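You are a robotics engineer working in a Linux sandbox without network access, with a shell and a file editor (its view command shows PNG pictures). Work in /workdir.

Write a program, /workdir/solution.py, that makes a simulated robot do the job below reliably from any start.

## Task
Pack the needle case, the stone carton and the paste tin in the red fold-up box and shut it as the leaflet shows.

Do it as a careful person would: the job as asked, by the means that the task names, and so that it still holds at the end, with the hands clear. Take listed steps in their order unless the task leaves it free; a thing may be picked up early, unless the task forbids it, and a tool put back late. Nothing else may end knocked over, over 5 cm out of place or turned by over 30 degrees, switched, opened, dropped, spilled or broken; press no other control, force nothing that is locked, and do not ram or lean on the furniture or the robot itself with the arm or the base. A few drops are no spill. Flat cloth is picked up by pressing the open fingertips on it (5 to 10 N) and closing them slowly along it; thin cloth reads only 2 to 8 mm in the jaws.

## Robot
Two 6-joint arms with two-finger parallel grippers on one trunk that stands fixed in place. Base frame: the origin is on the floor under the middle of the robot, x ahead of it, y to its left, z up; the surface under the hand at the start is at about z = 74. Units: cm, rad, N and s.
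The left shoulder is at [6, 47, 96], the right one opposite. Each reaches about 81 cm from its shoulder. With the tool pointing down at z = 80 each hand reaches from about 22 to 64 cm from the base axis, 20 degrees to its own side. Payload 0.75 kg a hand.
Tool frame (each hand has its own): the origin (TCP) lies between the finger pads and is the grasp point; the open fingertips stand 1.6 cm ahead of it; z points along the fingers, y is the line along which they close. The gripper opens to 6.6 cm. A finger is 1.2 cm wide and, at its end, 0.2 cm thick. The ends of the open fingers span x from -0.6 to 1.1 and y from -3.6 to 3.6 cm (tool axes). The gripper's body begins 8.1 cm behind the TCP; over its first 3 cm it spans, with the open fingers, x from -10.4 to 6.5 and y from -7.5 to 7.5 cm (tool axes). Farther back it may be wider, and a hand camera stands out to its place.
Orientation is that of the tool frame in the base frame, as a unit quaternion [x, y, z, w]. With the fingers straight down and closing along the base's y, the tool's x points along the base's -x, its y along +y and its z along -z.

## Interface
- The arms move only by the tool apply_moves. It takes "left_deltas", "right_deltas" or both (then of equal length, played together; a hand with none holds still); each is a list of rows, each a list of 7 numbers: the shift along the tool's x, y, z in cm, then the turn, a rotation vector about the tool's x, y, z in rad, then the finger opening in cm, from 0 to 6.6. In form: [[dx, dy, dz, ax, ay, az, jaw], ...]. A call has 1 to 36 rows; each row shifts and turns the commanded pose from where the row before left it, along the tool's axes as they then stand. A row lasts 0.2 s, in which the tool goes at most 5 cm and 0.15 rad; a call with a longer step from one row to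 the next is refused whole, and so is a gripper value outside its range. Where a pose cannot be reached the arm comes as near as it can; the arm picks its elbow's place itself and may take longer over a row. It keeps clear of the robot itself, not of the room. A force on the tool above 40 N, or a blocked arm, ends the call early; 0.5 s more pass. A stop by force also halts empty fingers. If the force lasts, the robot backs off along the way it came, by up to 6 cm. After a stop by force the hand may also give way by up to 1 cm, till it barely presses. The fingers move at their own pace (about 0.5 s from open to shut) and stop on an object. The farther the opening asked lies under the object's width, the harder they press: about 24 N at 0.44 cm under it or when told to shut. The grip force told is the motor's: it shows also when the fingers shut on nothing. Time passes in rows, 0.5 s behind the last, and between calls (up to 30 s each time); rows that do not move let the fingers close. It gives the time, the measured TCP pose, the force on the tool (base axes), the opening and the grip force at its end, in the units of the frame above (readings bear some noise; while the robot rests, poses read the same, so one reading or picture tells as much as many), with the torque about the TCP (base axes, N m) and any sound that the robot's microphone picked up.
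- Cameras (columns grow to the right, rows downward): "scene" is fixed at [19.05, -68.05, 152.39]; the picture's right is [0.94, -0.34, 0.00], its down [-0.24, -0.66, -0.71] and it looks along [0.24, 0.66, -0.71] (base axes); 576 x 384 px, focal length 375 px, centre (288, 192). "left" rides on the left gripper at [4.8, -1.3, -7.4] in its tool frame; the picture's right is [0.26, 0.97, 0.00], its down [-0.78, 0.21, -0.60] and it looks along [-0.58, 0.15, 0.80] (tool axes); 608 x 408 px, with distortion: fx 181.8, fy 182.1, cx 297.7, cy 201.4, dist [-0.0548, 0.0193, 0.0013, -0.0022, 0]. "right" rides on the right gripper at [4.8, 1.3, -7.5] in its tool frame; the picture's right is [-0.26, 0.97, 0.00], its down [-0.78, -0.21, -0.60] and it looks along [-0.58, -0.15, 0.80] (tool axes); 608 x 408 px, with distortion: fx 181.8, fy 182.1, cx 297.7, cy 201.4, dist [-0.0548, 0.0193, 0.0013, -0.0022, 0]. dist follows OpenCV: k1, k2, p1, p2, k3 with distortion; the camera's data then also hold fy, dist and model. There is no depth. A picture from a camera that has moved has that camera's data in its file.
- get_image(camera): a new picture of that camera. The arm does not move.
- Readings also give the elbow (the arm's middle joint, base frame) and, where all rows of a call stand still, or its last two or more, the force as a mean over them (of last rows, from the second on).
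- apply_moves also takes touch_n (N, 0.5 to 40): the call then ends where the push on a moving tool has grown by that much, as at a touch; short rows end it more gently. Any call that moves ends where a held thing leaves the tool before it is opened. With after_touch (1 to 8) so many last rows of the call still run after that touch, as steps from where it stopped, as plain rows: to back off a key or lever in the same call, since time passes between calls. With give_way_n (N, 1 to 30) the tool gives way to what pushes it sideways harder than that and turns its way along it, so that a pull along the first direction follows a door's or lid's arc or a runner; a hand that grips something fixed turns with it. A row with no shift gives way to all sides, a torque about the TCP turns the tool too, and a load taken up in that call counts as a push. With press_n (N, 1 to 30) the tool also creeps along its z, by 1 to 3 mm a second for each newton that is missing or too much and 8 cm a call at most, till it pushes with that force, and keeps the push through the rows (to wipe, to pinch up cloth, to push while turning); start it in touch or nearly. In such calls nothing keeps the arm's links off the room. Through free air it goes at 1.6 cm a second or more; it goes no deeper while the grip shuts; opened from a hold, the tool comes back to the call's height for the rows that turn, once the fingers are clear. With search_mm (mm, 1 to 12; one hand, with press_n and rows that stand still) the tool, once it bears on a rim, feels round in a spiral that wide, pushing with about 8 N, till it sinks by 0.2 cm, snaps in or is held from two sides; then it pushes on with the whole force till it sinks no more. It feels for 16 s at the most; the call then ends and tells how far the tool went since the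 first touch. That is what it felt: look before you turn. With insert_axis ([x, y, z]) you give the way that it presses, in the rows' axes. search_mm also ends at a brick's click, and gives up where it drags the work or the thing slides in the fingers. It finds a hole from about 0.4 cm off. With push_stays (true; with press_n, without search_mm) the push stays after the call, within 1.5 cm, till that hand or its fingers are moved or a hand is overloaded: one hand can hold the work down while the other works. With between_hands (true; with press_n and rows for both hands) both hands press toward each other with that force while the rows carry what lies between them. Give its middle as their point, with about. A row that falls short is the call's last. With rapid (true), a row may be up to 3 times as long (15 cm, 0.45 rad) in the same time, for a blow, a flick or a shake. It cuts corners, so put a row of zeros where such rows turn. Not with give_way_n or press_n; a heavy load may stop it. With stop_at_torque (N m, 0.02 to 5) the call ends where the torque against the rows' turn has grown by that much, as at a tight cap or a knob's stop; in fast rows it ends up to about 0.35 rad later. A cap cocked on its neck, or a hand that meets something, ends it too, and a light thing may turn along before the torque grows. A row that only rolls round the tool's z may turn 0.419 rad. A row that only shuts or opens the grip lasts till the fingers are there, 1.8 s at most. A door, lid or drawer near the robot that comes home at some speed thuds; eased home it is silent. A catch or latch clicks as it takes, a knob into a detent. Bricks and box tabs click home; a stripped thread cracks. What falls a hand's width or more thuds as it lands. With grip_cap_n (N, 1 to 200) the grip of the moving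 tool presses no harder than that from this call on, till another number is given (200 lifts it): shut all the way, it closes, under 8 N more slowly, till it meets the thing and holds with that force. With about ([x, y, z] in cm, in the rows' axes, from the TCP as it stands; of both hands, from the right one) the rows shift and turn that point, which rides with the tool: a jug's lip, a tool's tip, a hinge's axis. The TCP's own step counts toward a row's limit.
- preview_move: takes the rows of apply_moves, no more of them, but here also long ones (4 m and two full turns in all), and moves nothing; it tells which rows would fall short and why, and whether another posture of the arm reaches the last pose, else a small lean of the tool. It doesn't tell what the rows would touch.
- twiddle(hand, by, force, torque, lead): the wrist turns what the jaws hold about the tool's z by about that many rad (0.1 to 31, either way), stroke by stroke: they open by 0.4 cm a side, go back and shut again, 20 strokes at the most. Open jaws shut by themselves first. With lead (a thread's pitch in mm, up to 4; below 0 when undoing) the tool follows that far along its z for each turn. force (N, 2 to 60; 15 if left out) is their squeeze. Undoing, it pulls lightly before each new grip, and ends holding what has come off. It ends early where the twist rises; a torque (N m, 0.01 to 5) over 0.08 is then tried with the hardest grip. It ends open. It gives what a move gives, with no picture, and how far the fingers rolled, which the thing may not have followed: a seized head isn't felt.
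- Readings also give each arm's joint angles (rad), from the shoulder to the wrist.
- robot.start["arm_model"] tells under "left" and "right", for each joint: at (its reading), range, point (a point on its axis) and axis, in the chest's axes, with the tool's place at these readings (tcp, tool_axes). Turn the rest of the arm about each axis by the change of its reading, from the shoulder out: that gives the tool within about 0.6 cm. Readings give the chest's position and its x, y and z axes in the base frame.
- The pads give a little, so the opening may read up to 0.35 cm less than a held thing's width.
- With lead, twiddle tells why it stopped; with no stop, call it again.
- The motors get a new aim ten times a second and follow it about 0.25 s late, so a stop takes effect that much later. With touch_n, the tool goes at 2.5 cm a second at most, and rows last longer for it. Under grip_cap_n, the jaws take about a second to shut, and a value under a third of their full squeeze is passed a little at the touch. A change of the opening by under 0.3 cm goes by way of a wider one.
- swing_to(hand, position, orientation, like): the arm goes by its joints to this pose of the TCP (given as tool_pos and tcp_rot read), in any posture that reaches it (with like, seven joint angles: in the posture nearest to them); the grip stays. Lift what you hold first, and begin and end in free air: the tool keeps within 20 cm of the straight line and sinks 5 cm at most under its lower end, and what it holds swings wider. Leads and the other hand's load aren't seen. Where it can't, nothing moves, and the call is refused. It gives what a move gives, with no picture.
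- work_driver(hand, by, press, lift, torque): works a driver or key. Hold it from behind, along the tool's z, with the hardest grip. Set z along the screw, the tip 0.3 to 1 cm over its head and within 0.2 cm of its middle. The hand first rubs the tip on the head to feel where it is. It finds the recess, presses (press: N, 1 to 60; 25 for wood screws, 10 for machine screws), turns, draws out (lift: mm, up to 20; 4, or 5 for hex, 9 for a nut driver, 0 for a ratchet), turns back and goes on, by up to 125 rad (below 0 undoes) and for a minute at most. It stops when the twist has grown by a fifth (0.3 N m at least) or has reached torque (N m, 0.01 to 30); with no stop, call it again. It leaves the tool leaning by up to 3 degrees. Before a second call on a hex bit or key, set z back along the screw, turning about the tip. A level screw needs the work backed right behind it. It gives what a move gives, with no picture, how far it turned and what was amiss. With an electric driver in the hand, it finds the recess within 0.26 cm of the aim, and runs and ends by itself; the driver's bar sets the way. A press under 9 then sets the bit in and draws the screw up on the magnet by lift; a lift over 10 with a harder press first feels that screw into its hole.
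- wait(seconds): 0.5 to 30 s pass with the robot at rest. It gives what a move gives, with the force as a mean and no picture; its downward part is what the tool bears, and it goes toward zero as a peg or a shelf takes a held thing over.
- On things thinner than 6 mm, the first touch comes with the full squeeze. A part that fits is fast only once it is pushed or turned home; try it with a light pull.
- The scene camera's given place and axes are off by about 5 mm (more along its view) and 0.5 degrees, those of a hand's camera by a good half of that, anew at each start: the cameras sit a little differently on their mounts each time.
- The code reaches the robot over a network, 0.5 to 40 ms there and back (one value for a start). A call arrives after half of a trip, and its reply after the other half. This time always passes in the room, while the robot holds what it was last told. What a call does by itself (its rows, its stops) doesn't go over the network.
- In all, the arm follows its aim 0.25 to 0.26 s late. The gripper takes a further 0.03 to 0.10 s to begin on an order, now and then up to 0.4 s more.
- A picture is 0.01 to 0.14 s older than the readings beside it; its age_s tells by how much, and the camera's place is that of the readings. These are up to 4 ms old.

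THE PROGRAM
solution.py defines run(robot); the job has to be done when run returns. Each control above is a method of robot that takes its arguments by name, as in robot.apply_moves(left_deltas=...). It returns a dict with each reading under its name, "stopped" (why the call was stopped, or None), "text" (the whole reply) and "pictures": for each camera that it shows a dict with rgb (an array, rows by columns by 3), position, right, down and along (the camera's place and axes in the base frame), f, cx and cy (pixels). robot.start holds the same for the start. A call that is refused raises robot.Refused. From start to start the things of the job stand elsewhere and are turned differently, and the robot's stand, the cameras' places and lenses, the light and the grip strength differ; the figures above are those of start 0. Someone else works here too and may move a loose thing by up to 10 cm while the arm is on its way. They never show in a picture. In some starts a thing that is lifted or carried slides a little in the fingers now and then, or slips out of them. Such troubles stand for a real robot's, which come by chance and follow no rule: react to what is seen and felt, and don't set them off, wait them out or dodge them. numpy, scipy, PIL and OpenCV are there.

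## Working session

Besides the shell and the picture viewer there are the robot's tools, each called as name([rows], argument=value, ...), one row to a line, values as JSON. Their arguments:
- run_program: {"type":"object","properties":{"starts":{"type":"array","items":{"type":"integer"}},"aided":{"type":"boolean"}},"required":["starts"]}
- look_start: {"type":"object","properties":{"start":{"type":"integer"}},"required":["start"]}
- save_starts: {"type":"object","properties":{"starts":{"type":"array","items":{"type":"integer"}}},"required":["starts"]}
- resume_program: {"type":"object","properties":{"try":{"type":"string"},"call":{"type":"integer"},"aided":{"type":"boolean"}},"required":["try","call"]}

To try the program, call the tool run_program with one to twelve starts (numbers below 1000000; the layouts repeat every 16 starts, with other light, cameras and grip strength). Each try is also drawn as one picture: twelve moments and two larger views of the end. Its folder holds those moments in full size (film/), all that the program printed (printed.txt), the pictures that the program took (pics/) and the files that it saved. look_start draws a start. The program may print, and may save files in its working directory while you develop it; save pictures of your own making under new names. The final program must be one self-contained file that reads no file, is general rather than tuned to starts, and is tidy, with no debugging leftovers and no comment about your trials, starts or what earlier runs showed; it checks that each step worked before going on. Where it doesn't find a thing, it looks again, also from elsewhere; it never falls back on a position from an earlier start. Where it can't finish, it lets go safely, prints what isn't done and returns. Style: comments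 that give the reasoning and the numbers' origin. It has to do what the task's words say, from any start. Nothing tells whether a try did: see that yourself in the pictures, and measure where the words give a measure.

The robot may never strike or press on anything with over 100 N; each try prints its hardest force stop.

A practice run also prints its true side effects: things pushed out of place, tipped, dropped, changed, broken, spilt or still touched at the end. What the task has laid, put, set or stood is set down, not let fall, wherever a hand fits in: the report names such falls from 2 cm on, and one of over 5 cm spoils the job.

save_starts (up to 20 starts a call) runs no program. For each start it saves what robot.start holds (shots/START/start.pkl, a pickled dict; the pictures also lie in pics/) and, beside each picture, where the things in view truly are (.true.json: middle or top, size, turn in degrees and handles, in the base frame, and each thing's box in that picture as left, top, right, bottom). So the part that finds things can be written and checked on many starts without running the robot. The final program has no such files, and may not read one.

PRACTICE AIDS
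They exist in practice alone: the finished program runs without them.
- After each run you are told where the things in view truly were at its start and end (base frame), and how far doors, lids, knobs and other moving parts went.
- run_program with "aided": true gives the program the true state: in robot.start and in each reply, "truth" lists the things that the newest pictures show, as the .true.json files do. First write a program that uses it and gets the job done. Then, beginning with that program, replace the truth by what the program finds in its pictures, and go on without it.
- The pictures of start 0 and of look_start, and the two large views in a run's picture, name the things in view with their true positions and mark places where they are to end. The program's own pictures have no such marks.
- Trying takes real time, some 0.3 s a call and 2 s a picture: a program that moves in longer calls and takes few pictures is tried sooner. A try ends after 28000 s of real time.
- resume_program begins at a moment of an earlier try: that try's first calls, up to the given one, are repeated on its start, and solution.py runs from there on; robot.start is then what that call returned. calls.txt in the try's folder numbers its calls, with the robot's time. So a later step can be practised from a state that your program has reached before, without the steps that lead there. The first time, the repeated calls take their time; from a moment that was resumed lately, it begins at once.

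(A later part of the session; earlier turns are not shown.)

```bash
cd /workdir && cat src/1_geometry.py src/2_pictures.py src/3_box.py
```

```text
"""Fold a mailer box from its flat blank, pack three things in it and shut it.

The arms' readings are off by several degrees and card has to be met within a millimetre or two, so the program
first calibrates both arms on the blank. From then on it keeps a model of the box (its place and the angle of
every crease), fits it to new pictures after each step and repeats a step that the pictures do not bear out.
A crease springs back to about 0.6 of the widest angle that it has been at, so each is folded well past square.

Units: cm, N and s; angles are in degrees, those of the joints in rad. A pose is a 4 x 4 matrix.
"""
import re
from contextlib import suppress

import cv2
import numpy as np
from scipy.optimize import least_squares
from scipy.spatial.transform import Rotation

TABLE_Z = 74.0
AHEAD, LEFT, UP = np.eye(3)
NO_PUSH = np.zeros(3)


class Stuck(Exception):
    """Something cannot be done; the text says what."""


# ---------------------------------------------------------------------------------------------------- geometry

def vec(*numbers):
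    return np.array(numbers, float)


def unit(v):
    return np.asarray(v, float) / np.linalg.norm(v)


def sin(degrees):
    return np.sin(np.radians(degrees))


def cos(degrees):
    return np.cos(np.radians(degrees))


def tan(degrees):
    return np.tan(np.radians(degrees))


def wrapped(degrees, period=360):
    return (degrees + period / 2) % period - period / 2


def turn(rotation_vector):
    return cv2.Rodrigues(np.asarray(rotation_vector, float))[0]


def turn_vector(matrix):
    return Rotation.from_matrix(matrix).as_rotvec()


def about(axis, degrees):
    return turn(unit(axis) * np.radians(degrees))


def pose(rotation=np.eye(3), position=(0, 0, 0)):
    T = np.eye(4)
    T[:3, :3], T[:3, 3] = rotation, position
    return T


def lying(x, y, yaw):
    """Frame of a thing that lies on the table."""
    return pose(about(UP, yaw), (x, y, TABLE_Z))


def inverse(T):
    return pose(T[:3, :3].T, -T[:3, :3].T @ T[:3, 3])


def carry(T, points):
    return np.asarray(points, float) @ T[:3, :3].T + T[:3, 3]


def raised(T, height):
    return pose(T[:3, :3], T[:3, 3] + UP * height)


def backed(T, distance):
    """The tool pose T drawn back along its fingers."""
    return T @ pose(position=(0, 0, -distance))


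def nudged(T, x):
    """T shifted by x[:3] and turned by x[3:6] along its own axes."""
    return T @ pose(turn(np.radians(x[3:6])), x[:3])


def difference(A, B):
    """The six numbers that nudge A to B."""
    D = inverse(A) @ B
    return np.r_[D[:3, 3], np.degrees(turn_vector(D[:3, :3]))]


def blend(A, B, share):
    return nudged(A, share * difference(A, B))


def gap(A, B):
    """Distance and angle (rad) between two poses."""
    cosine = (np.trace(A[:3, :3].T @ B[:3, :3]) - 1) / 2
    return np.linalg.norm(A[:3, 3] - B[:3, 3]), np.arccos(np.clip(cosine, -1, 1))


def between(rows, steps):
    """The rows after the first, each reached in so many even steps."""
    rows = np.array(rows, float)
    return [a + (b - a) * k / steps for a, b in zip(rows, rows[1:]) for k in range(1, steps + 1)]


def tool_axes(along, jaw):
    """Rotation with z along the fingers and y as near to `jaw` as it can be."""
    z = unit(along)
    x = unit(np.cross(jaw, z))
    return np.column_stack([x, np.cross(z, x), z])
# ---------------------------------------------------------------------------------------------------- pictures

class Picture:
    """One picture, freed of lens distortion; `place` is the camera's pose in the base frame."""

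    def __init__(self, data, place=None):
        u, _, vt = np.linalg.svd(np.column_stack([data["right"], data["down"], data["along"]]))
        self.place = pose(u @ vt, data["position"]) if place is None else place
        self.focal = vec(data["f"], data.get("fy", data["f"]))
        self.centre = vec(data["cx"], data["cy"]) - 0.5
        rgb = np.ascontiguousarray(data["rgb"])
        self.data = data  # dev
        if "dist" in data:
            lens = np.array([[self.focal[0], 0, self.centre[0]], [0, self.focal[1], self.centre[1]], [0, 0, 1]])
            rgb = cv2.undistort(rgb, lens, np.asarray(data["dist"], float))
        self.size = vec(rgb.shape[1], rgb.shape[0])
        self.rgb = cv2.GaussianBlur(rgb.astype(np.float32), (0, 0), 0.6)
        # All measures are ratios to the table's brightness, so exposure drops out. `red` is 1 on card, `light`
        # is 1 on the table, and both are 0 on the black robot.
        r, g, b = cv2.split(self.rgb)
        white = np.percentile(g, 90)
        self.red = np.clip(((r - np.maximum(g, b)) / (r + 0.12 * white) - 0.16) / 0.18, 0, 1)
        self.light = np.clip((g / white - 0.22) / 0.15, 0, 1) * (1 - self.red)
        self.green = g / white
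        self.shade = np.log(r + 0.1 * white)

    def pixels(self, points):
        """Pixels of points that are given in the camera's frame."""
        return points[..., :2] / np.maximum(points[..., 2:], 1e-3) * self.focal + self.centre

    def project(self, points):
        return self.pixels(carry(inverse(self.place), points))

    def rays(self, pixels):
        """Directions in the camera's frame, one unit deep."""
        return np.column_stack([(pixels - self.centre) / self.focal, np.ones(len(pixels))])

    def on_level(self, pixels, z):
        """Where the pixels' rays come down to the height z; very far off for rays that do not."""
        rays = self.rays(pixels) @ self.place[:3, :3].T
        return self.place[:3, 3] + rays * ((z - self.place[2, 3]) / np.minimum(rays[:, 2], -1e-3))[:, None]

    def inside(self, pixels):
        return np.all((pixels > 3) & (pixels < self.size - 4), axis=-1)

    def from_above(self, image):
        """`image` as a map of the table."""
        return sample(image, self.project(MAP))


def sample(image, pixels):
    pixels = np.clip(pixels, -9, 9999).astype(np.float32)
    return cv2.remap(image, pixels[..., 0], pixels[..., 1], cv2.INTER_LINEAR)


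# Maps of the table have a cell every half centimetre, with rows along x and columns along y.
CELL = 0.5
MAP = np.stack(np.meshgrid(np.arange(0, 90, CELL), np.arange(-70, 70, CELL), [TABLE_Z], indexing="ij"), -1)[:, :, 0]


def footprint(outlines, margin=0.0):
    """Map of the cells that lie in the outlines (base frame) or within `margin` of them."""
    clear = np.ones(MAP.shape[:2], np.uint8)
    for outline in outlines:
        cells = (np.asarray(outline)[:, :2] - MAP[0, 0, :2]) / CELL
        cv2.fillPoly(clear, [np.round(cells[:, ::-1] * 8).astype(np.int32)], 0, shift=3)
    return cv2.distanceTransform(clear, cv2.DIST_L2, 5) * CELL <= margin
# ---------------------------------------------------------------------------------------------------- the box

# The blank in its own frame: x across, y from the front wall to the lid, z up from the table. The measures are
# those of this make of box, taken from close pictures of the flat blank.
CARD = 0.3
SIDE_X, WALL_Y, EAR_Y, WALL = 9.14, 8.66, 8.31, 4.8
TOP_Y, INNER_Y, LID_Y, FLAP_Y, WING_X = -13.45, -14.15, 13.47, 29.75, 8.68
SIDE, WING, INNER, FLAP = 4.83, 4.07, 4.65, 3.85        # widths of the free panels
HEIGHT = WALL + CARD
SIGN = {1: "+", -1: "-"}


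def blank_panels():
    """For each panel: the panel it hangs on, a point on its crease, the crease's axis and its flat outline."""
    def both_halves(*half):
        return [*half] + [(-x, y) for x, y in reversed(half)]

    panels = {
        "base": (None, (0, 0), (1, 0), both_halves((SIDE_X, -WALL_Y), (SIDE_X, WALL_Y))),
        "front": ("base", (0, -WALL_Y), (-1, 0), both_halves((9.15, TOP_Y), (9.15, -WALL_Y))),
        "top": ("front", (0, TOP_Y), (-1, 0), both_halves((9.0, INNER_Y), (9.0, TOP_Y))),
        "inner": ("top", (0, INNER_Y), (-1, 0),
                  both_halves((3.3, -18.8), (3.5, -19.1), (6.7, -19.1), (6.9, -18.8), (8.6, -18.8), (8.8, INNER_Y))),
        "back": ("base", (0, WALL_Y), (1, 0), both_halves((9.1, WALL_Y), (9.1, LID_Y))),
        "lid": ("back", (0, LID_Y), (1, 0), both_halves((WING_X, LID_Y), (WING_X, FLAP_Y))),
        "flap": ("lid", (0, FLAP_Y), (1, 0), both_halves((8.2, FLAP_Y), (7.05, 33.6))),
    }
    for s, sign in SIGN.items():
        def half(*points):
            return [(s * x, y) for x, y in points][::s]

        side = "side" + sign
        panels[side] = ("base", (s * SIDE_X, 0), (0, -s),
                        half((SIDE_X, -EAR_Y), (13.97, -EAR_Y), (13.97, EAR_Y), (SIDE_X, EAR_Y)))
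        panels["front ear" + sign] = (side, (0, -EAR_Y), (-1, 0), half(
            (9.45, -14.2), (12.8, -14.2), (13.8, -12.3), (13.8, -EAR_Y), (9.45, -EAR_Y)))
        panels["back ear" + sign] = (side, (0, EAR_Y), (1, 0), half(
            (9.45, EAR_Y), (13.8, EAR_Y), (13.8, 11.9), (12.7, 13.8), (9.45, 13.8)))
        panels["wing" + sign] = ("lid", (s * WING_X, 0), (0, -s), half(
            (WING_X, 14.0), (9.9, 14.6), (11.2, 16.0), (12.75, 18.5), (12.75, 27.5), (WING_X, 28.9)))
    return {name: (parent, vec(*point, CARD / 2), vec(*axis, 0), np.array(outline, float))
            for name, (parent, point, axis, outline) in panels.items()}


PANELS = blank_panels()
CREASES = list(PANELS)[1:]
OUTLINES = [outline for *_, outline in PANELS.values()]
SLOTS = [np.array([(a, -7.76), (b, -7.76), (b, -8.12), (a, -8.12)]) for a, b in ((3.3, 6.9), (-6.9, -3.3))]
GRID, CORNER = 0.02, vec(-15, -20)


def blank_raster():
    """The blank as a fine raster of panel numbers, for quick ray tests."""
    labels = np.full((int(55 / GRID), int(30 / GRID)), 255, np.uint8)
    for number, outline in [*enumerate(OUTLINES)] + [(255, slot) for slot in SLOTS]:
        cv2.fillPoly(labels, [np.round((outline - CORNER) / GRID).astype(np.int32)], number)
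    return labels


def blank_rim(step=0.5):
    """Points along the outlines of both faces: panel number, place, direction and outward normal."""
    rows = []
    for number, outline in [*enumerate(OUTLINES)] + [(0, slot) for slot in SLOTS]:
        for a, b in zip(outline, np.roll(outline, -1, 0)):
            n, t = int(np.ceil(np.linalg.norm(b - a) / step)), unit(b - a)
            rows += [[number, *(a + (k + 0.5) / n * (b - a)), z, *t, 0, t[1], -t[0], 0]
                     for k in range(n) for z in (0, CARD)]
    rows = np.array(rows)
    return rows[:, 0].astype(int), rows[:, 1:4], rows[:, 4:7], rows[:, 7:10]


RASTER = blank_raster()
RIM_PANEL, RIM_POINT, RIM_ALONG, RIM_OUT = blank_rim()


def flat_outlines(place):
    return [outline @ about(UP, place[2])[:2, :2].T + place[:2] for outline in OUTLINES]


def panel_poses(angles):
    """Where each panel's flat coordinates lie in the box's frame."""
    poses = {"base": np.eye(4)}
    for name in CREASES:
        parent, point, axis, _ = PANELS[name]
        R = turn(axis * np.radians(angles.get(name, 0.0)))
        poses[name] = poses[parent] @ pose(R, point - R @ point)
    return poses


def panel_frames(box_pose, angles):
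    return box_pose @ np.array(list(panel_poses(angles).values()))


def placed(frames, panel, points):
    return np.einsum("nij,nj->ni", frames[panel, :3, :3], points) + frames[panel, :3, 3]


def cast(frames, rays):
    """First panel on each ray and its depth; `frames` are the panels' poses in the camera's frame."""
    first, depth = np.full(len(rays), -1), np.full(len(rays), np.inf)
    for number, T in enumerate(frames):
        eye, d = -T[:3, 3] @ T[:3, :3], rays @ T[:3, :3]
        for z in (0.0, CARD / 2, CARD):
            t = (z - eye[2]) / np.where(np.abs(d[:, 2]) < 1e-9, 1e-9, d[:, 2])
            cell = (eye[:2] + t[:, None] * d[:, :2] - CORNER) / GRID + 0.5
            cell = np.clip(cell, 0, vec(*RASTER.shape[::-1]) - 1).astype(int)
            hit = (RASTER[cell[:, 1], cell[:, 0]] == number) & (t > 0) & (t < depth)
            first[hit], depth[hit] = number, t[hit]
    return first, depth


def visible_rim(picture, frames):
    """Rim points that make an edge: numbers, pixels, outward normals, whether no card is behind, weights."""
    P = placed(frames, RIM_PANEL, RIM_POINT)
    uv = picture.pixels(P)
    keep = np.flatnonzero((P[:, 2] > 1.5) & picture.inside(uv))
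    P, uv, panel = P[keep], uv[keep], RIM_PANEL[keep]
    along = picture.pixels(placed(frames, panel, RIM_POINT[keep] + 0.05 * RIM_ALONG[keep])) - uv
    length = np.linalg.norm(along, axis=1) + 1e-9
    normal = np.column_stack([along[:, 1], -along[:, 0]]) / length[:, None]
    # Outward is away from the middle of the card's thickness, a little way in from the rim.
    core = RIM_POINT[keep] * [1, 1, 0] + [0, 0, CARD / 2] - CARD / 2 * RIM_OUT[keep]
    core = picture.pixels(placed(frames, panel, core)) - uv
    normal *= -np.sign(np.sum(core * normal, axis=1))[:, None]
    _, own = cast(frames, picture.rays(uv - 0.3 * normal))
    beyond, depth = cast(frames, picture.rays(uv + 1.2 * normal))
    seen = np.abs(own - P[:, 2]) < 0.25 + 0.03 * P[:, 2]
    alone = beyond < 0
    # Card shows against card only where the two face different ways, and so differ in shade.
    facing = np.abs(np.sum(frames[panel, :3, 2] * frames[beyond, :3, 2], axis=1))
    good = seen & (alone | (beyond != panel) & (facing < 0.9) & (depth > P[:, 2] + 0.8))
    # Far stretches of the rim crowd into few pixels and count for less.
    return keep[good], uv[good], normal[good], alone[good], np.minimum(1, 2.5 * length[good])


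def find_edges(picture, uv, normal, alone, reach):
    """How many pixels along each normal the picture's edge lies, and how clear it is (0 to 1)."""
    steps = np.arange(-reach - 3, reach + 4, dtype=float)
    line = uv[:, None] + steps[None, :, None] * normal[:, None]
    red, light, green, shade = (sample(i, line) for i in (picture.red, picture.light, picture.green, picture.shade))
    # Against the table green rises by 0.2 or more within two pixels; between panels the shade steps by about 12 %.
    rise = green[:, 3:-1] - green[:, 1:-3]
    free = np.maximum(rise, 0) * red[:, :-4] * np.maximum(light[:, 4:], light[:, 3:-1]) / 0.2
    step = np.abs(shade[:, 3:-1] - shade[:, 1:-3]) * red[:, :-4] * red[:, 2:-2] * red[:, 4:] / 0.12
    strength = np.where(alone[:, None], free, step)
    peaks = (strength[:, 1:-1] >= strength[:, :-2]) & (strength[:, 1:-1] >= strength[:, 2:])
    clear, offsets = np.minimum(strength[:, 1:-1], 1) * peaks, steps[3:-3]
    rows, best = np.arange(len(uv)), np.argmax(clear * (1 - 0.5 * (offsets / (reach + 1)) ** 2), axis=1)
    a, b, c = (np.where(alone[:, None], rise, step)[rows, best + k] for k in range(3))
    fine = np.clip(0.5 * (a - c) / np.minimum(a - 2 * b + c, -1e-6), -0.7, 0.7)     # top of a parabola
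    return offsets[best] + fine, clear[rows, best] * (clear[rows, best] > 0.3)


def fit_edges(pictures, frames_for, start, spread, reaches=(24, 16, 10, 6, 4, 3, 2), prior=None):
    """Fit the numbers x so that the rim, as frames_for(x) puts it before each camera, lies on the pictures' edges.

    Each number is expected within `spread` of `prior`. Gives x, its covariance and the count of matched points.
    """
    x = np.array(start, float)
    prior = x.copy() if prior is None else prior
    trust = np.diag(np.asarray(spread, float) ** -2)
    for reach in reaches:
        now, moved = frames_for(x), [frames_for(x + 1e-3 * e) for e in np.eye(len(x))]
        J, miss, weight = [np.zeros((0, len(x)))], [np.zeros(0)], [np.zeros(0)]
        for k, picture in enumerate(pictures):
            index, uv, normal, alone, share = visible_rim(picture, now[k])
            if len(index):
                offset, clear = find_edges(picture, uv, normal, alone, reach)
                shifts = [picture.pixels(placed(m[k], RIM_PANEL[index], RIM_POINT[index])) - uv for m in moved]
                J.append(np.einsum("pni,ni->np", np.array(shifts), normal) / 1e-3)
                miss.append(offset)
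                weight.append(clear * share * np.where(alone, 1.0, 0.4))
        J, miss, weight = np.vstack(J), np.concatenate(miss), np.concatenate(weight)
        scale, change = max(0.7, reach / 3.5), np.zeros(len(x))
        for _ in range(5):
            # Outliers fade out. Neighbouring points err alike, so each counts as if it were 2.5 times less sure.
            w = weight / (1 + ((miss - J @ change) / scale) ** 2) ** 1.5 / (2.5 * scale) ** 2
            H = J.T @ (w[:, None] * J) + trust
            change = np.linalg.solve(H, J.T @ (w * miss) + trust @ (prior - x))
        x += change
    return x, np.linalg.inv(H), float(np.sum(weight * np.exp(-0.5 * (miss - J @ change) ** 2)))


def support(picture, frames):
    """Rim that lies on an edge of the picture counts for the model, rim in plain view that does not against it."""
    _, uv, normal, alone, share = visible_rim(picture, frames)
    if not len(uv):
        return 0.0
    offset, clear = find_edges(picture, uv, normal, alone, 4)
    in_view = sample(picture.red + picture.light, uv[None])[0]
    return (share * np.where(alone, 1.0, 0.6)) @ (clear * np.exp(-0.5 * (offset / 1.7) ** 2) - 0.3 * in_view)


def votes(picture, frames):
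    """How much of the free rim has card within and table beyond it, and how much has them the wrong way round."""
    _, uv, normal, alone, share = visible_rim(picture, frames)
    if not alone.any():
        return np.zeros(2)
    across = uv[alone, None] + vec(-3, 3)[None, :, None] * normal[alone, None]
    red, light = sample(picture.red, across), sample(picture.light, across)
    return share[alone] @ np.column_stack([red[:, 0] * light[:, 1], np.maximum(light[:, 0], red[:, 1])])


def find_flat_blank(pictures):
    """Place (x, y, yaw) of the flat blank, wherever it lies, and the share of it that shows red."""
    red, light = sum(p.from_above(p.red) for p in pictures), sum(p.from_above(p.light) for p in pictures)
    half = 76       # cells; the blank's farthest corner is 69 from its origin
    evidence = np.pad((red - light) / np.maximum(1, red + light), half).astype(np.float32)
    found = []
    for yaw in range(0, 360, 4):
        place = vec(*MAP[half, half, :2], yaw)
        shape, wider = (footprint(flat_outlines(place), m)[:2 * half + 1, :2 * half + 1] for m in (0, 2))
        # Red counts for a place within the outline, and against it in a band round the outline.
        score = cv2.matchTemplate(evidence, (2.0 * shape - wider).astype(np.float32), cv2.TM_CCORR)
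        i, j = np.unravel_index(np.argmax(score), score.shape)
        seen = np.maximum(evidence[i:i + 2 * half + 1, j:j + 2 * half + 1], 0)[shape].mean()
        found.append((score[i, j], vec(*MAP[i, j, :2], yaw), seen))
    return max(found, key=lambda entry: entry[0])[1:]


class Box:
    """What is known of the box: its place (x, y, yaw) and the angle of each crease."""

    def __init__(self, place):
        self.place, self.angles = np.array(place, float), dict.fromkeys(CREASES, 0.0)

    @property
    def frame(self):
        return lying(*self.place)

    def at(self, x, y, z=0.0):
        return carry(self.frame, (x, y, z))

    def way(self, x, y):
        return self.frame[:3, :3] @ vec(x, y, 0)

    def panel(self, name, angles):
        """Pose of a panel's flat coordinates in the base frame if the creases stood at `angles`."""
        return self.frame @ panel_poses(angles)[name]

    def crease(self, name, along=0.0, inward=False):
        """Frame on the table under a crease: x out across the flat panel (or inward), y along the crease, z up."""
        _, point, axis, _ = PANELS[name]
        out = np.cross(UP, axis) * (-1 if inward else 1)
        return self.frame @ pose(np.column_stack([out, np.cross(UP, out), UP]), point * [1, 1, 0] + along * abs(axis))

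    def fit(self, pictures, guesses, scanned):
        """Fit the model to the pictures and tell whether they agree.

        The fit starts from each guess at some creases; then each `scanned` crease is tried at all its angles.
        """
        loose = {name: 3 for name, angle in self.angles.items() if abs(angle) > 3}
        loose.update({name: 10 for guess in (*guesses, scanned) for name in guess})
        names, n = list(loose), 3 + len(loose)

        def frames_for(x):
            frames = panel_frames(lying(*x[:3]), {**self.angles, **dict(zip(names, x[3:n]))})
            return [inverse(nudged(p.place, own)) @ frames for p, own in zip(pictures, x[n:].reshape(-1, 6))]

        def score(x):
            return sum(support(p, frames) for p, frames in zip(pictures, frames_for(x)))

        # Each calibrated camera may still be off by half a millimetre and 0.3 degrees.
        spread = np.r_[1, 1, 3, list(loose.values()), ([0.05] * 3 + [0.3] * 3) * len(pictures)]
        starts = [np.r_[self.place, [guess.get(name, self.angles[name]) for name in names], [0] * 6 * len(pictures)]
                  for guess in guesses or [{}]]
        x = max((fit_edges(pictures, frames_for, start, spread)[0] for start in starts), key=score)
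        for name in scanned:
            k = 3 + names.index(name)
            start = max((np.r_[x[:k], a, x[k + 1:]] for a in range(-60 * ("ear" in name), 111, 5)), key=score)
            other = fit_edges(pictures, frames_for, start, spread, (6, 4, 3, 2))[0]
            if score(other) > score(x) + 1.5:
                x = other
        pro, contra = sum(votes(p, frames) for p, frames in zip(pictures, frames_for(x)))
        dev.fitted(self, pictures, frames_for(x), x[:3], dict(zip(names, x[3:n])), pro, contra, (guesses, scanned))  # dev
        if pro < 15 or contra > 0.6 * pro:
            return False
        self.place = x[:3]
        self.angles.update(zip(names, x[3:n]))
        return True

    def search(self, pictures):
        """Move the model, by up to 12 cm and 30 degrees, to where most of its card shows red."""
        points = placed(panel_frames(np.eye(4), self.angles), RIM_PANEL, RIM_POINT - 0.8 * RIM_OUT)[::7]
        shifts = np.array([(x, y, 0) for x in range(-12, 13) for y in range(-12, 13)], float)
        found = []
        for swing in range(-30, 31, 5):
            P = carry(lying(*self.place + vec(0, 0, swing)), points) + shifts[:, None]
            score = sum(sample(p.red - p.light, p.project(P)).sum(axis=1) for p in pictures)
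            found.append((score.max(), shifts[np.argmax(score)] + vec(0, 0, swing)))
        self.place = self.place + max(found, key=lambda entry: entry[0])[1]
```

```bash
cd /workdir && cat src/5_calibration.py src/6_items.py; cat probe.py
```

```text
# ---------------------------------------------------------------------------------------------------- calibration

def viewpoints(arm, middle):
    """Poses that show `middle` from places well apart in all three wrist joints, drawn in where the reach needs it.

    The last ones lie low at the ends of the space that the arm will work in, which tells on shoulder and elbow.
    """
    out = unit((middle - arm.kin.shoulder) * [1, 1, 0])
    across = np.cross(UP, out)
    for swerve, roll, height, tilt in ((0, 0, 24, 15), (28, -55, 20, 20), (-25, 10, 17, 32),
                                       (-20, 75, 22, 10), (10, -110, 15, 30), (5, 30, 13, 10)):
        along = -UP + out * tan(tilt) + across * arm.side * tan(swerve)
        R = tool_axes(along, across) @ about(UP, roll * arm.side)
        gaze = R @ vec(-0.12, 0, 1)
        T = pose(R, middle + gaze * height / gaze[2])
        for _ in range(40):
            # The robot's own platform ends at x = 18, and the gripper is 9 cm wide on either side.
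            if arm.reaches(T, margin=0.2) and T[0, 3] > 27:
                yield T
                break
            T = pose(R, T[:3, 3] + (AHEAD if T[0, 3] <= 27 else -out))
    for x, y, tilt in ((31, -3, 22), (47, 2, 16), (35, 20, 30)):
        yield pose(tool_axes(-LEFT * arm.side * tan(tilt) - UP, AHEAD * arm.side), (x, y * arm.side, TABLE_Z + 9))


def camera_over_blank(picture, guess, unsure):
    """The camera's pose in the flat blank's frame and its covariance."""
    def frames_for(x):
        return [panel_frames(inverse(nudged(guess, x)), {})]

    # Uncalibrated, a hand camera looks up to 6 degrees past where it is thought to.
    starts, spread = [np.zeros(6)], [2, 2, 2, 6, 6, 6]
    if unsure:
        starts += [vec(0, 0, 0, a, b, c) for a in (-6, 0, 6) for b in (-6, 0, 6) for c in (-5, 5)]
    fits = [fit_edges([picture], frames_for, x, spread, (24, 16, 10, 6, 3), starts[0]) for x in starts]
    x = max(fits, key=lambda fit: fit[2])[0]
    x, covariance, matched = fit_edges([picture], frames_for, x, spread, (4, 3, 2), starts[0])
    dev.say("   camera", round(matched), x)  # dev
    return nudged(guess, x), covariance


def finger_corners(arm):
    """Per open finger, in the tool frame: a point up its front edge, the tip's two corners, one up its back edge."""
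    return [np.array([(1.1, y * (1.22 if y * arm.side < 0 else 1.21), 0.3), (0.89, y, 1.6),
                      (-0.14, y, 1.6), (-0.84, y * 1.075, 0.3)]) for y in (-OPEN / 2, OPEN / 2)]


def see_fingertips(arm, pictures):
    """Pixels of the four tip corners. The fingers are what stays dark in all pictures of the hand's camera."""
    bright = np.percentile([np.exp(p.shade) for p in pictures], 75, axis=0).astype(np.float32)
    shifts = np.array([(a, b) for a in range(-22, 23) for b in range(-22, 23)], float)
    steps = np.arange(-5, 5.01, 0.25)

    def along_edges(corners):
        for a, b in zip(corners, corners[1:]):
            normal = unit(vec(b[1] - a[1], a[0] - b[0]))
            normal *= np.sign(((a + b) / 2 - corners.mean(axis=0)) @ normal)
            yield a + np.linspace(0.18, 0.85, 12)[:, None] * (b - a), normal

    found = []
    for finger in finger_corners(arm):
        # Shift the nominal outline to where it is darkest within, then fit a line to each edge and cross them.
        corners = pictures[0].pixels(carry(inverse(arm.mount), finger))
        score = sum(np.minimum(np.log(sample(bright, P + shifts[:, None] + 2.5 * n)
                                      / sample(bright, P + shifts[:, None] - 2.5 * n)), 0.8).sum(axis=1)
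                    for P, n in along_edges(corners))
        corners = corners + shifts[np.argmax(score)]
        for _ in range(3):
            lines = []
            for P, n in along_edges(corners):
                profile = sample(bright, P[:, None] + steps[None, :, None] * n)
                rise = profile[:, 6:] - profile[:, :-6]
                rise = np.maximum(rise - 0.5 * rise.max(axis=1, keepdims=True), 0)
                edge = P + ((rise @ steps[3:-3]) / (rise.sum(axis=1) + 1e-9))[:, None] * n
                dx, dy, x, y = cv2.fitLine(edge.astype(np.float32), cv2.DIST_HUBER, 0, 0.01, 0.01).ravel()
                lines.append(vec(dy, -dx, dx * y - dy * x))
            for k in (0, 1):
                crossing = np.cross(lines[k], lines[k + 1])
                corners[[3 * k, 1 + k]] += crossing[:2] / crossing[2] - corners[1 + k]
        found.append(corners[1:3])
    return np.vstack(found)


def solve_calibration(sightings, tips, blank):
    """The blank's place, six joint offsets and six of the camera's mount per arm, and the rms miss in sigmas.

    `sightings` is {arm: [(joints, camera's pose in the blank's frame, covariance), ...]}.
    """
    def misses(x):
        box, out = lying(*x[:3]), [(x[:3] - blank) / [1, 1, 0.7]]
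        for arm, own in zip(sightings, x[3:].reshape(-1, 12)):
            mount = nudged(arm.mount, own[6:])
            # The wrist's readings are off by some degrees; a camera sits some millimetres off its place.
            out.append(own / [1.5, 1.5, 1.5, 5, 3, 5, 0.25, 0.25, 0.25, 0.4, 0.4, 0.4])
            for joints, camera, covariance in sightings[arm]:
                d = difference(camera, inverse(box) @ arm.kin.forward(joints + np.radians(own[:6])) @ mount)
                slack = np.diag([0.06] * 3 + [0.2] * 3) ** 2        # play in the joints
                out.append(np.linalg.solve(np.linalg.cholesky(covariance + slack), d))
            if arm in tips:
                picture, pixels = tips[arm]
                corners = np.vstack([finger[1:3] for finger in finger_corners(arm)])
                out.append((picture.pixels(carry(inverse(mount), corners)) - pixels).ravel() / 0.7)
        return np.concatenate(out)

    fit = least_squares(misses, np.r_[blank, np.zeros(12 * len(sightings))], loss="soft_l1", f_scale=2.0)
    return fit.x[:3], fit.x[3:].reshape(-1, 12), np.sqrt(np.mean(fit.fun ** 2))


def locate_blank(robot):
    """The flat blank's place and the fixed camera's picture; the hand cameras help where that shows too little."""
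    scene = robot.picture()
    blank, seen = find_flat_blank([scene])
    if seen < 0.6:
        blank, seen = find_flat_blank([scene] + [robot.picture(arm) for arm in robot.arms])
    if seen < 0.3:
        raise Stuck("no camera shows the flat box")
    dev.say("   blank", blank, seen)  # dev
    view = inverse(scene.place)
    return fit_edges([scene], lambda x: [panel_frames(view @ lying(*x), {})], blank, [2, 2, 4], (8, 5, 3))[0], scene


def calibrate(robot):
    """Find the errors of both arms and all cameras, with the flat blank as the target. Gives the box."""
    for arm in robot.arms:
        robot.swing(arm, arm.parked())
    blank, scene = locate_blank(robot)
    for _ in range(3):
        sightings, tips = {}, {}
        for arm in robot.arms:
            pictures, sightings[arm], own, seen_at = [], [], np.zeros(12), blank
            for T in viewpoints(arm, carry(lying(*blank), (0, 3, 0))):
                robot.travel({arm: T})
                pictures.append(robot.picture(arm))
                guess = arm.kin.forward(arm.joints + np.radians(own[:6])) @ nudged(arm.mount, own[6:])
                seen = camera_over_blank(pictures[-1], inverse(lying(*seen_at)) @ guess, len(pictures) < 3)
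                sightings[arm].append((arm.joints, *seen))
                seen_at, (own,), _ = solve_calibration({arm: sightings[arm]}, {}, blank)
            tips[arm] = pictures[0], see_fingertips(arm, pictures)
            robot.travel({arm: arm.parked()})
        place, found, miss = solve_calibration(sightings, tips, blank)
        dev.say("   calibration", place, found, miss)  # dev
        # It counts only if the blank has not been moved meanwhile.
        before, (blank, scene) = blank, locate_blank(robot)
        if np.linalg.norm(blank[:2] - before[:2]) < 0.5 and abs(wrapped(blank[2] - before[2])) < 1.5 and miss < 1.5:
            break
    else:
        raise Stuck("the pictures of the flat box do not agree with each other")
    for arm, own in zip(robot.arms, found):
        motor = arm.motor_joints(arm.goal)
        arm.offsets, arm.mount = np.radians(own[:6]), nudged(arm.mount, own[6:])
        arm.goal = arm.kin.forward(motor + arm.offsets)
    guess = inverse(lying(*place)) @ scene.place
    error = fit_edges([scene], lambda x: [panel_frames(inverse(nudged(guess, x)), {})], np.zeros(6),
                      [0.7, 0.7, 1.2, 0.6, 0.6, 0.6], (8, 5, 3, 2))[0]
    robot.scene_place = nudged(scene.place, error)
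    return Box(place)
# ---------------------------------------------------------------------------------------------------- the things

def tint(picture, colour):
    """How far each pixel is from the table's colour toward that colour: 0 on the table, 1 on solid print."""
    table = np.median(picture.rgb[picture.light > 0.99], axis=0).astype(np.float32)
    r, g, b = cv2.split(np.log(picture.rgb / table + 0.06))
    # Each test is a ratio of two channels, scaled by what the print gives. The last terms shut out the dark robot.
    if colour == "blue":
        return np.minimum((b - r) / 0.75, (b - g) / 0.4) * (b > -1.1)
    if colour == "green":
        return np.minimum((g - r) / 0.55, (g - b) / 0.2) * (g > -1.3)
    return np.minimum((g - b) / 0.65, (r - b) / 0.8) * (r > -1.0) * (r - g < 0.5)


class Item:
    """A thing to pack. Its own frame has x along its length and the origin under its middle."""
    DIRECTIONS = np.array([(cos(a), sin(a)) for a in range(0, 360, 10)])

    def __init__(self, name, size, colour, slot):
        self.name, self.colour, self.slot = name, colour, vec(*slot)
        self.size = self.flat_size = size
        self.round = size[0] == size[1]
        self.place = None

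    def outline(self, size):
        if self.round:
            return self.DIRECTIONS * size[0] / 2
        return np.array([(1, 1), (-1, 1), (-1, -1), (1, -1)]) * size[:2] / 2

    def outline_at(self, place):
        return self.outline(self.size) @ about(UP, place[2])[:2, :2].T + place[:2]

    def pixels(self, picture, floor):
        """The patch of its colour that lies on the table within the arms' reach, or None."""
        strength = tint(picture, self.colour)
        # The rim round the white label is thin and blurs to a faint tint. So faint pixels make up the patches,
        # and the one with the most solid colour is taken.
        faint = (strength > 0.22).astype(np.uint8)
        pixels = np.argwhere(faint)[:, ::-1]
        x, y, _ = picture.on_level(pixels, TABLE_Z + floor + 1).T
        pixels = pixels[(x > 15) & (x < 78) & (abs(y) < 68)]
        rows, columns = pixels[:, 1], pixels[:, 0]
        patch = cv2.connectedComponents(cv2.dilate(faint, np.ones((3, 3), np.uint8)))[1][rows, columns]
        solid = np.bincount(patch, strength[rows, columns] > 0.55, minlength=1)
        return pixels[patch == solid.argmax()] if solid.max() >= 8 else None

    def measure(self, picture, floor=0.0):
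        """Its place, its size as it lies and the misfit in cm, if it is `floor` above the table; None if unseen.

        Outline and patch are compared by how far they extend in each direction, so the label does not matter.
        """
        pixels = self.pixels(picture, floor)
        if pixels is None:
            return None
        extent = pixels @ self.DIRECTIONS.T
        whole = picture.inside(pixels[extent.argmax(axis=0)])      # directions that the frame does not cut
        extent = extent.max(axis=0)
        middle = picture.on_level(pixels, TABLE_Z + floor + 1).mean(axis=0)
        scale = carry(inverse(picture.place), middle)[2] / picture.focal[0]

        def misses(x, size):
            corners = np.vstack([np.insert(self.outline(size), 2, floor + z, axis=1) for z in (0, size[2])])
            beyond = (picture.project(carry(lying(*x), corners)) @ self.DIRECTIONS.T).max(axis=0) - extent
            return scale * np.where(whole, beyond, np.minimum(beyond, 0))

        # A box that was dropped may have come to lie on its narrow side, but that is the less likely reading.
        length, width, height = self.flat_size
        fits = []
        for size, doubt in [(self.flat_size, 0)] + [((length, height, width), 0.08)] * (not self.round):
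            for yaw in (0,) if self.round else (0, 60, 120):
                fit = least_squares(misses, vec(*middle[:2], yaw), args=(size,), x_scale=(1, 1, 10),
                                    loss="soft_l1", f_scale=0.15)
                fits.append((fit.x, size, np.sqrt(np.mean(fit.fun ** 2)) + doubt + 0.3 * np.mean(~whole)))
        return min(fits, key=lambda fit: fit[2])

    def see(self, pictures):
        """Take its place from the picture that it fits best; gives the misfit, infinite if none shows it."""
        fits = [fit for fit in map(self.measure, pictures) if fit]
        if not fits:
            return np.inf
        self.place, self.size, misfit = min(fits, key=lambda fit: fit[2])
        dev.item(self, misfit)  # dev
        return misfit

    def apart(self, a, b):
        """How far its ends move from the place a to the place b."""
        swing = 0 if self.round else abs(wrapped(a[2] - b[2], 180))
        return np.linalg.norm(a[:2] - b[:2]) + self.size[0] / 2 * sin(swing)

    @property
    def opening(self):
        return min(OPEN, self.size[1] + 1.8)

    def grasp(self, tilt, lean=0):
        """Tool pose in its frame: jaws across it, the fingertips' lowest corner 0.5 cm above the table."""
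        R = about(AHEAD, lean) @ tool_axes(vec(sin(tilt), 0, -cos(tilt)), LEFT)
        return with_tip(R, UP * (0.5 + TIP_HALF * abs(sin(tilt)) + self.opening / 2 * abs(sin(lean))))


def find_item(robot, item, pictures=()):
    """Find it in the given pictures, else look again from one pair of places after another."""
    best = (item.see(pictures), item.place, item.size)
    for x, y in ((34, 38), (46, 44), (28, 48), (46, 22), (28, 22)):
        if best[0] < 0.8:
            break
        robot.travel({arm: pose(arm.parked()[:3, :3], (x, y * arm.side, 100)) for arm in robot.arms})
        misfit = item.see([robot.picture(camera) for camera in (*robot.arms, None)])
        best = min(best, (misfit, item.place, item.size), key=lambda entry: entry[0])
    if best[0] == np.inf:
        raise Stuck(f"no camera shows the {item.name}")
    _, item.place, item.size = best


OVER_THINGS, OVER_WALLS = 2.6, 6.0      # heights at which a thing is carried: the others are 2 high, the walls 5.1


def carrying_way(item, box, start, end, grasp):
    """Tool poses that carry it from one place to another, low except near the box's walls."""
    steps = int(max(np.linalg.norm(end[:2] - start[:2]) / 1.5, abs(end[2] - start[2]) / 10)) + 1
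    places = [start] + between([start, end], steps)
    corners = [np.abs((item.outline_at(p) - box.at(0, 10)[:2]) @ box.frame[:2, :2]) for p in places]
    near = [box.angles["side+"] > 30 and (c.min(axis=0) < (13, 23)).all() for c in corners]
    return [raised(lying(*p) @ grasp, OVER_WALLS if any(near[max(k - 1, 0):k + 2]) else OVER_THINGS)
            for k, p in enumerate(places)]


def plan_grasp(robot, box, item, others, target):
    """The most upright grasp with which one arm gets it to `target`: arm, start, end, tilt and lean; or None."""
    choices = []
    for arm in robot.arms:
        for swing in range(0, 360, 30 if item.round else 180):
            start = item.place + vec(0, 0, swing)
            fingers = carry(lying(*start), [(0, s * (item.opening / 2 + 0.5), 0) for s in (1, -1)])[:, :2]
            room = min(-cv2.pointPolygonTest(other.outline_at(other.place).astype(np.float32), tuple(finger), True)
                       for other in others for finger in fingers)
            cost = (20 * max(0, 1.5 - room) + 2 * gap(arm.goal, lying(*start) @ item.grasp(0))[1]
                    + np.linalg.norm(start[:2] - arm.kin.shoulder[:2]))
            for half_turns in (0, 1, -1):
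                roll = wrapped(target[2] - start[2], 180) + 180 * half_turns
                # Tilted by more than 12 degrees the wrong way, the bracket behind the gripper would meet the walls.
                choices += [(cost + 0.02 * abs(roll) + 0.5 * abs(tilt) + 1.5 * abs(lean),
                             arm, start, vec(*target[:2], start[2] + roll), tilt, lean)
                            for tilt in (0, 10, -10, 19, 28) for lean in (0, 7, -7, 14, -14)]
    for _, arm, start, end, tilt, lean in sorted(choices, key=lambda choice: choice[0]):
        T = lying(*start) @ item.grasp(tilt, lean)
        if (arm.reaches(T, raised(T, 10), lying(*end) @ item.grasp(tilt, lean)) and arm.has_room(T)
                and arm.reaches(*carrying_way(item, box, start, end, item.grasp(tilt, lean)))):
            return arm, start, end, tilt, lean
    return None


def rise(robot, arm, height):
    if arm.goal[2, 3] < TABLE_Z + height:
        robot.move(arm, raised(arm.goal, TABLE_Z + height - arm.goal[2, 3]), speed=12)


def move_item(robot, box, item, others, target):
    """Pick it up, set it down at `target` (x, y, yaw) and see where it has come to lie."""
    # It may be moved while the hand is on its way, so the hand goes down only once it is seen to have stayed.
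    height, arm = 10, None
    for _ in range(8):
        if arm and height == 10:
            rise(robot, arm, 12)
        plan = plan_grasp(robot, box, item, others, target)
        if not plan:
            raise Stuck(f"no hand reaches the {item.name}")
        arm, start, end, tilt, lean = plan
        arm.jaw, goals = OPEN, {arm: raised(lying(*start) @ item.grasp(tilt, lean), height)}
        robot.travel({**goals, robot.other(arm): robot.other(arm).parked()})
        misfit = item.see([robot.picture(arm)])
        if misfit == np.inf:
            rise(robot, arm, 12)
            find_item(robot, item)
        shift = item.apart(item.place, start) + misfit
        if height < 10 and shift < 1.2:
            break
        height = 3.5 if shift < 3 else 10
    else:
        raise Stuck(f"the {item.name} does not show clearly enough to be grasped")
    start = vec(*item.place[:2], start[2] + (0 if item.round else wrapped(item.place[2] - start[2], 180)))
    T = lying(*start) @ item.grasp(tilt, lean)
    robot.move(arm, (raised(T, 2), item.opening), T, (T, 0.0), T, T, speed=6)

    def check_hold():
        # The pads give by up to 0.35 cm.
        if not -0.7 < arm.width - item.size[1] < 0.5:
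            raise Stuck(f"the {item.name} is not in the jaws")

    check_hold()
    # Between the pads it rights itself to the hand's lean, so the lean is taken out on the way.
    grasp = raised(item.grasp(tilt), arm.actual[2, 3] - (lying(*start) @ item.grasp(tilt))[2, 3])
    way, upright = (carrying_way(item, box, start, end, g) for g in (item.grasp(tilt, lean), grasp))
    way = [blend(A, B, k / (len(way) - 1)) for k, (A, B) in enumerate(zip(way, upright))]
    robot.move(arm, raised(T, 0.8), *way, speed=10, go_on=False)
    check_hold()
    # It may have slid in the fingers.
    height = way[-1][2, 3] - (lying(*end) @ grasp)[2, 3]
    sag = arm.actual[2, 3] - way[-1][2, 3]
    held = item.measure(robot.picture(arm), height + sag)
    dev.say("   held", held, end, sag)  # dev
    if held and held[2] < 0.4 and item.apart(held[0], end) < 3:
        yaw = end[2] + (0 if item.round else wrapped(held[0][2] - end[2], 180))
        grasp = inverse(raised(lying(*held[0][:2], yaw), height + sag)) @ arm.actual
    T = raised(lying(*end) @ grasp, CARD * (height > OVER_THINGS + 1))
    robot.move(arm, raised(T, height - CARD), raised(T, 0.2), speed=6, go_on=False)
    robot.lower_to(arm, T, 0.2)
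    T = arm.goal
    robot.move(arm, (T, min(OPEN, item.size[1] + 0.9)), T, T, raised(T, 3), raised(T, 6), (raised(T, 9), OPEN))
    if item.see([robot.picture(arm)]) > 1:
        find_item(robot, item)
"""Development probes: truth against estimates, snapshots, checkpoints."""
import pickle, time, traceback, numpy as np, cv2
np.set_printoptions(precision=2,suppress=True,linewidth=200)
SHORT={'right side':'side+','left side':'side-','right back ear':'back ear+','left back ear':'back ear-','right front ear':'front ear+','left front ear':'front ear-','back wall':'back','front wall':'front','wall top':'top','inner wall':'inner','lid':'lid','lid flap':'flap','right lid wing':'wing+','left lid wing':'wing-'}
AB=lambda n:n.replace('front ear','fe').replace('back ear','be').replace('side','s').replace('wing','w')
LINK=None; JOB=None; SNAP=False; SNAPS=[]; FITS=[]
class Link:
    def __init__(s,r,n=0):
        s.r=r; s.start=r.start; s.Refused=r.Refused; s.n=n; s.angles={}; s.box=None; s.things={}; s.t=r.start.get('t',0); s.last=r.start; s.age={}; s.take(r.start); s.log=[]
    def take(s,rep):
        for t in rep.get('truth',[]) or []:
            n=t['name']
            if n=='red fold-up box': s.box=t
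            elif n[16:] in SHORT: s.angles[SHORT[n[16:]]]=t['now']; s.age[SHORT[n[16:]]]=s.t
            else: s.things[n]=t
    def __getattr__(s,name):
        if name.startswith('__') or name=='r': raise AttributeError(name)
        f=getattr(s.r,name)
        def call(**kw):
            s.n+=1
            rep=f(**kw); s.t=rep.get('t',s.t)
            if name=='get_image': s.take(rep)
            else:
                s.last=rep
                extra=[l[:130] for l in rep['text'].split('\n') if not l.startswith(('left_','right_','t:','chest','left joints','right joints','stops so far'))]
                if extra: print('   [%d t=%.0f]'%(s.n,s.t),extra)
                s.log.append((s.n,s.t,name,{a.name:(a.goal.copy(),a.actual.copy(),a.width,a.push.copy(),rep.get(a.name+'_wrist_force'),rep[a.name+'_joint angles'],a.heading.copy(),a.motor_joints(a.goal)) for a in JOB.robot.arms}))
            return rep
        return call
def say(*a): print(*a)
shown={}
def truth():
    out=' '.join('%s=%.0f'%(AB(k),v) for k,v in LINK.angles.items() if abs(v-shown.get(k,0))>=2 and LINK.age.get(k)==LINK.t)
    shown.update({k:v for k,v in LINK.angles.items() if abs(v-shown.get(k,0))>=2})
    return out
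def fitted(box,pictures,frames,place,angles,pro,contra,args=None):
    if LINK is None: return
    import full
    s='  LOOK #%d t=%.0f votes %.0f/%.0f at %s'%(LINK.n,LINK.t,pro,contra,np.round(place,1))
    if LINK.box:
        s+=' err %.1f %.1f %.0f | '%(*(place[:2]-LINK.box['centre'][:2]),full.wrapped(place[2]-LINK.box['yaw']))
        est={**box.angles,**angles}; out=[]
        for k,v in LINK.angles.items():
            if abs(v-est[k])>4 or abs(v-shown.get(k,0))>=3:
                out.append('%s %.0f(%.0f%s)'%(AB(k),est[k],v,'' if LINK.age.get(k)==LINK.t else '?')); shown[k]=v
        s+=' '.join(out)
    else: s+=' '+' '.join('%s %.0f'%(AB(k),v) for k,v in angles.items())
    print(s)
    ims=[overlay(p,f,'#%d'%LINK.n) for p,f in zip(pictures,frames)]
    cv2.imwrite('fit_%03d.jpg'%LINK.n,np.hstack([cv2.resize(i,(608,408)) for i in ims]))
    pickle.dump(dict(place=box.place,angles=dict(box.angles),cams=[p.place for p in pictures],data=[{**p.data,'rgb':cv2.imencode('.png',p.data['rgb'])[1]} for p in pictures],args=args,n=LINK.n,true=(LINK.box,dict(LINK.angles))),open('fit_%03d.pkl'%LINK.n,'wb'))
def overlay(p,frames,label):
    import full
    im=np.clip(p.rgb[:,:,::-1],0,255).astype(np.uint8).copy()
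    idx,uv,n,alone,sh=full.visible_rim(p,frames)
    if len(idx):
        off,clear=full.find_edges(p,uv,n,alone,3)
        for q,a,o,c in zip(uv,alone,off,clear):
            col=((0,255,0) if a else (255,255,0)) if c>0 and abs(o)<1.2 else (255,0,255)
            cv2.circle(im,tuple(int(v) for v in np.round(q*8)),8,col,-1,cv2.LINE_AA,3)
    if p.size[0]>600: im=im[::-1,::-1].copy()
    cv2.putText(im,label,(5,20),0,.6,(0,255,0),2)
    return im
def item(it,misfit):
    if LINK is None: return
    import full
    t=LINK.things.get(it.name); s='  ITEM #%d %s %s %.2f%s'%(LINK.n,it.name[:6],np.round(it.place,1),misfit,'' if it.size==it.flat_size else ' ON SIDE')
    if t: s+=' err %.1f %.1f %.0f z %.1f tilt %s'%(*(it.place[:2]-t['centre'][:2]),0 if it.round else full.wrapped(it.place[2]-t['yaw'],180),t['centre'][2]-74,t['tilt'])
    print(s)
def snap(label,arm,force=False):
    if not (SNAP or force): return ''
    c=arm.name if arm else 'scene'
    im=LINK.get_image(camera=c)['pictures'][c]['rgb'][:,:,::-1].copy()
    if arm: im=im[::-1,::-1].copy()
    cv2.putText(im,'#%d %s'%(LINK.n,label),(5,20),0,.6,(0,255,0),2); SNAPS.append(im); cv2.imwrite('snap_%03d.jpg'%LINK.n,im)
    print('     snap',label,'#%d'%LINK.n,truth())
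def tip(s,label,snap=False):
    a=s.arm; F=LINK.last.get(a.name+'_mean force',LINK.last[a.name+'_wrist_force'])
    print('    .',label,s.tip(),'w',a.width,'F',np.round(s.C[:3,:3].T@F),'tilt',s.tilt)
    if snap: globals()['snap'](label,a if snap is True else snap)
VISUAL=False
def visual(s):
    if not VISUAL: return
    import full as F
    a,box=s.arm,JOB.box; p=JOB.robot.picture(a); g=F.inverse(box.frame)@p.place
    x,cov,m=F.fit_edges([p],lambda x:[F.panel_frames(F.inverse(F.nudged(g,x)),box.angles)],np.zeros(6),[1,1,1,.4,.4,.4],(16,10,6,4,3,2))
    T=F.inverse(s.C)@F.nudged(p.place,x)@F.inverse(a.mount)
    print('    . visual',F.carry(T,F.TIP+F.vec(0,s.outer*a.width/2,0))-F.UP*F.TIP_HALF*abs(T[2,0]),round(m))
    cv2.imwrite('vis_%03d.jpg'%LINK.n,overlay(p,F.panel_frames(F.inverse(F.nudged(g,x)),box.angles),'v'))
def sheet(ims,cols,out='/workdir/v/a.png',sc=1):
    H=max(i.shape[0] for i in ims);W=max(i.shape[1] for i in ims)
    ims=[np.pad(i,((0,H-i.shape[0]),(0,W-i.shape[1]),(0,0))) for i in ims]
    while len(ims)%cols: ims.append(np.zeros_like(ims[0]))
    im=np.vstack([np.hstack(ims[i:i+cols]) for i in range(0,len(ims),cols)])
    cv2.imwrite(out,im if sc==1 else cv2.resize(im,None,fx=sc,fy=sc,interpolation=cv2.INTER_AREA))
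def runner(ck=None,last=99,snaps=(),body=None,vis=False):
    """Run the stages from a checkpoint on, up to stage `last`; snapshots in the stages `snaps`."""
    def run(r):
        global LINK,JOB,SNAP,VISUAL
        VISUAL=vis
        import full,sys,os
        out=sys.stdout; sys.stdout=open('log.txt','w',buffering=1); t0=time.time()
        first=0; SNAPS.clear(); shown.clear()
        if ck:
            n,first,JOB,angles=pickle.load(open('/workdir/runs/'+ck,'rb')); LINK=Link(r,n); LINK.angles=angles; JOB.robot.link=LINK; JOB.locked=getattr(JOB,'locked',())
        else: LINK=Link(r); JOB=full.Job(LINK)
        result='ok'
        try:
            if body: SNAP=True; body(JOB)
            else:
              for k,(text,stage) in enumerate(JOB.stages()):
                if not first<=k<=last: continue
                SNAP=k in snaps
                print('STAGE',k,text,'#%d t=%.0f real %.0f'%(LINK.n,LINK.t,time.time()-t0))
                stage(); save(k+1)
              if last>20: JOB.let_go()
        except Exception: result=traceback.format_exc()[-700:]; print(result)
        print('END #%d t=%.0f real %.0f'%(LINK.n,LINK.t,time.time()-t0))
        pickle.dump(LINK.log,open('log.pkl','wb')); sys.stdout=out; print(result)
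    return run
def save(k,name=None):
    JOB.robot.link=None; pickle.dump((LINK.n,k,JOB,LINK.angles),open('ck_%s.pkl'%(name or k),'wb')); JOB.robot.link=LINK
    print('CHECKPOINT',name or k,'call',LINK.n)
```

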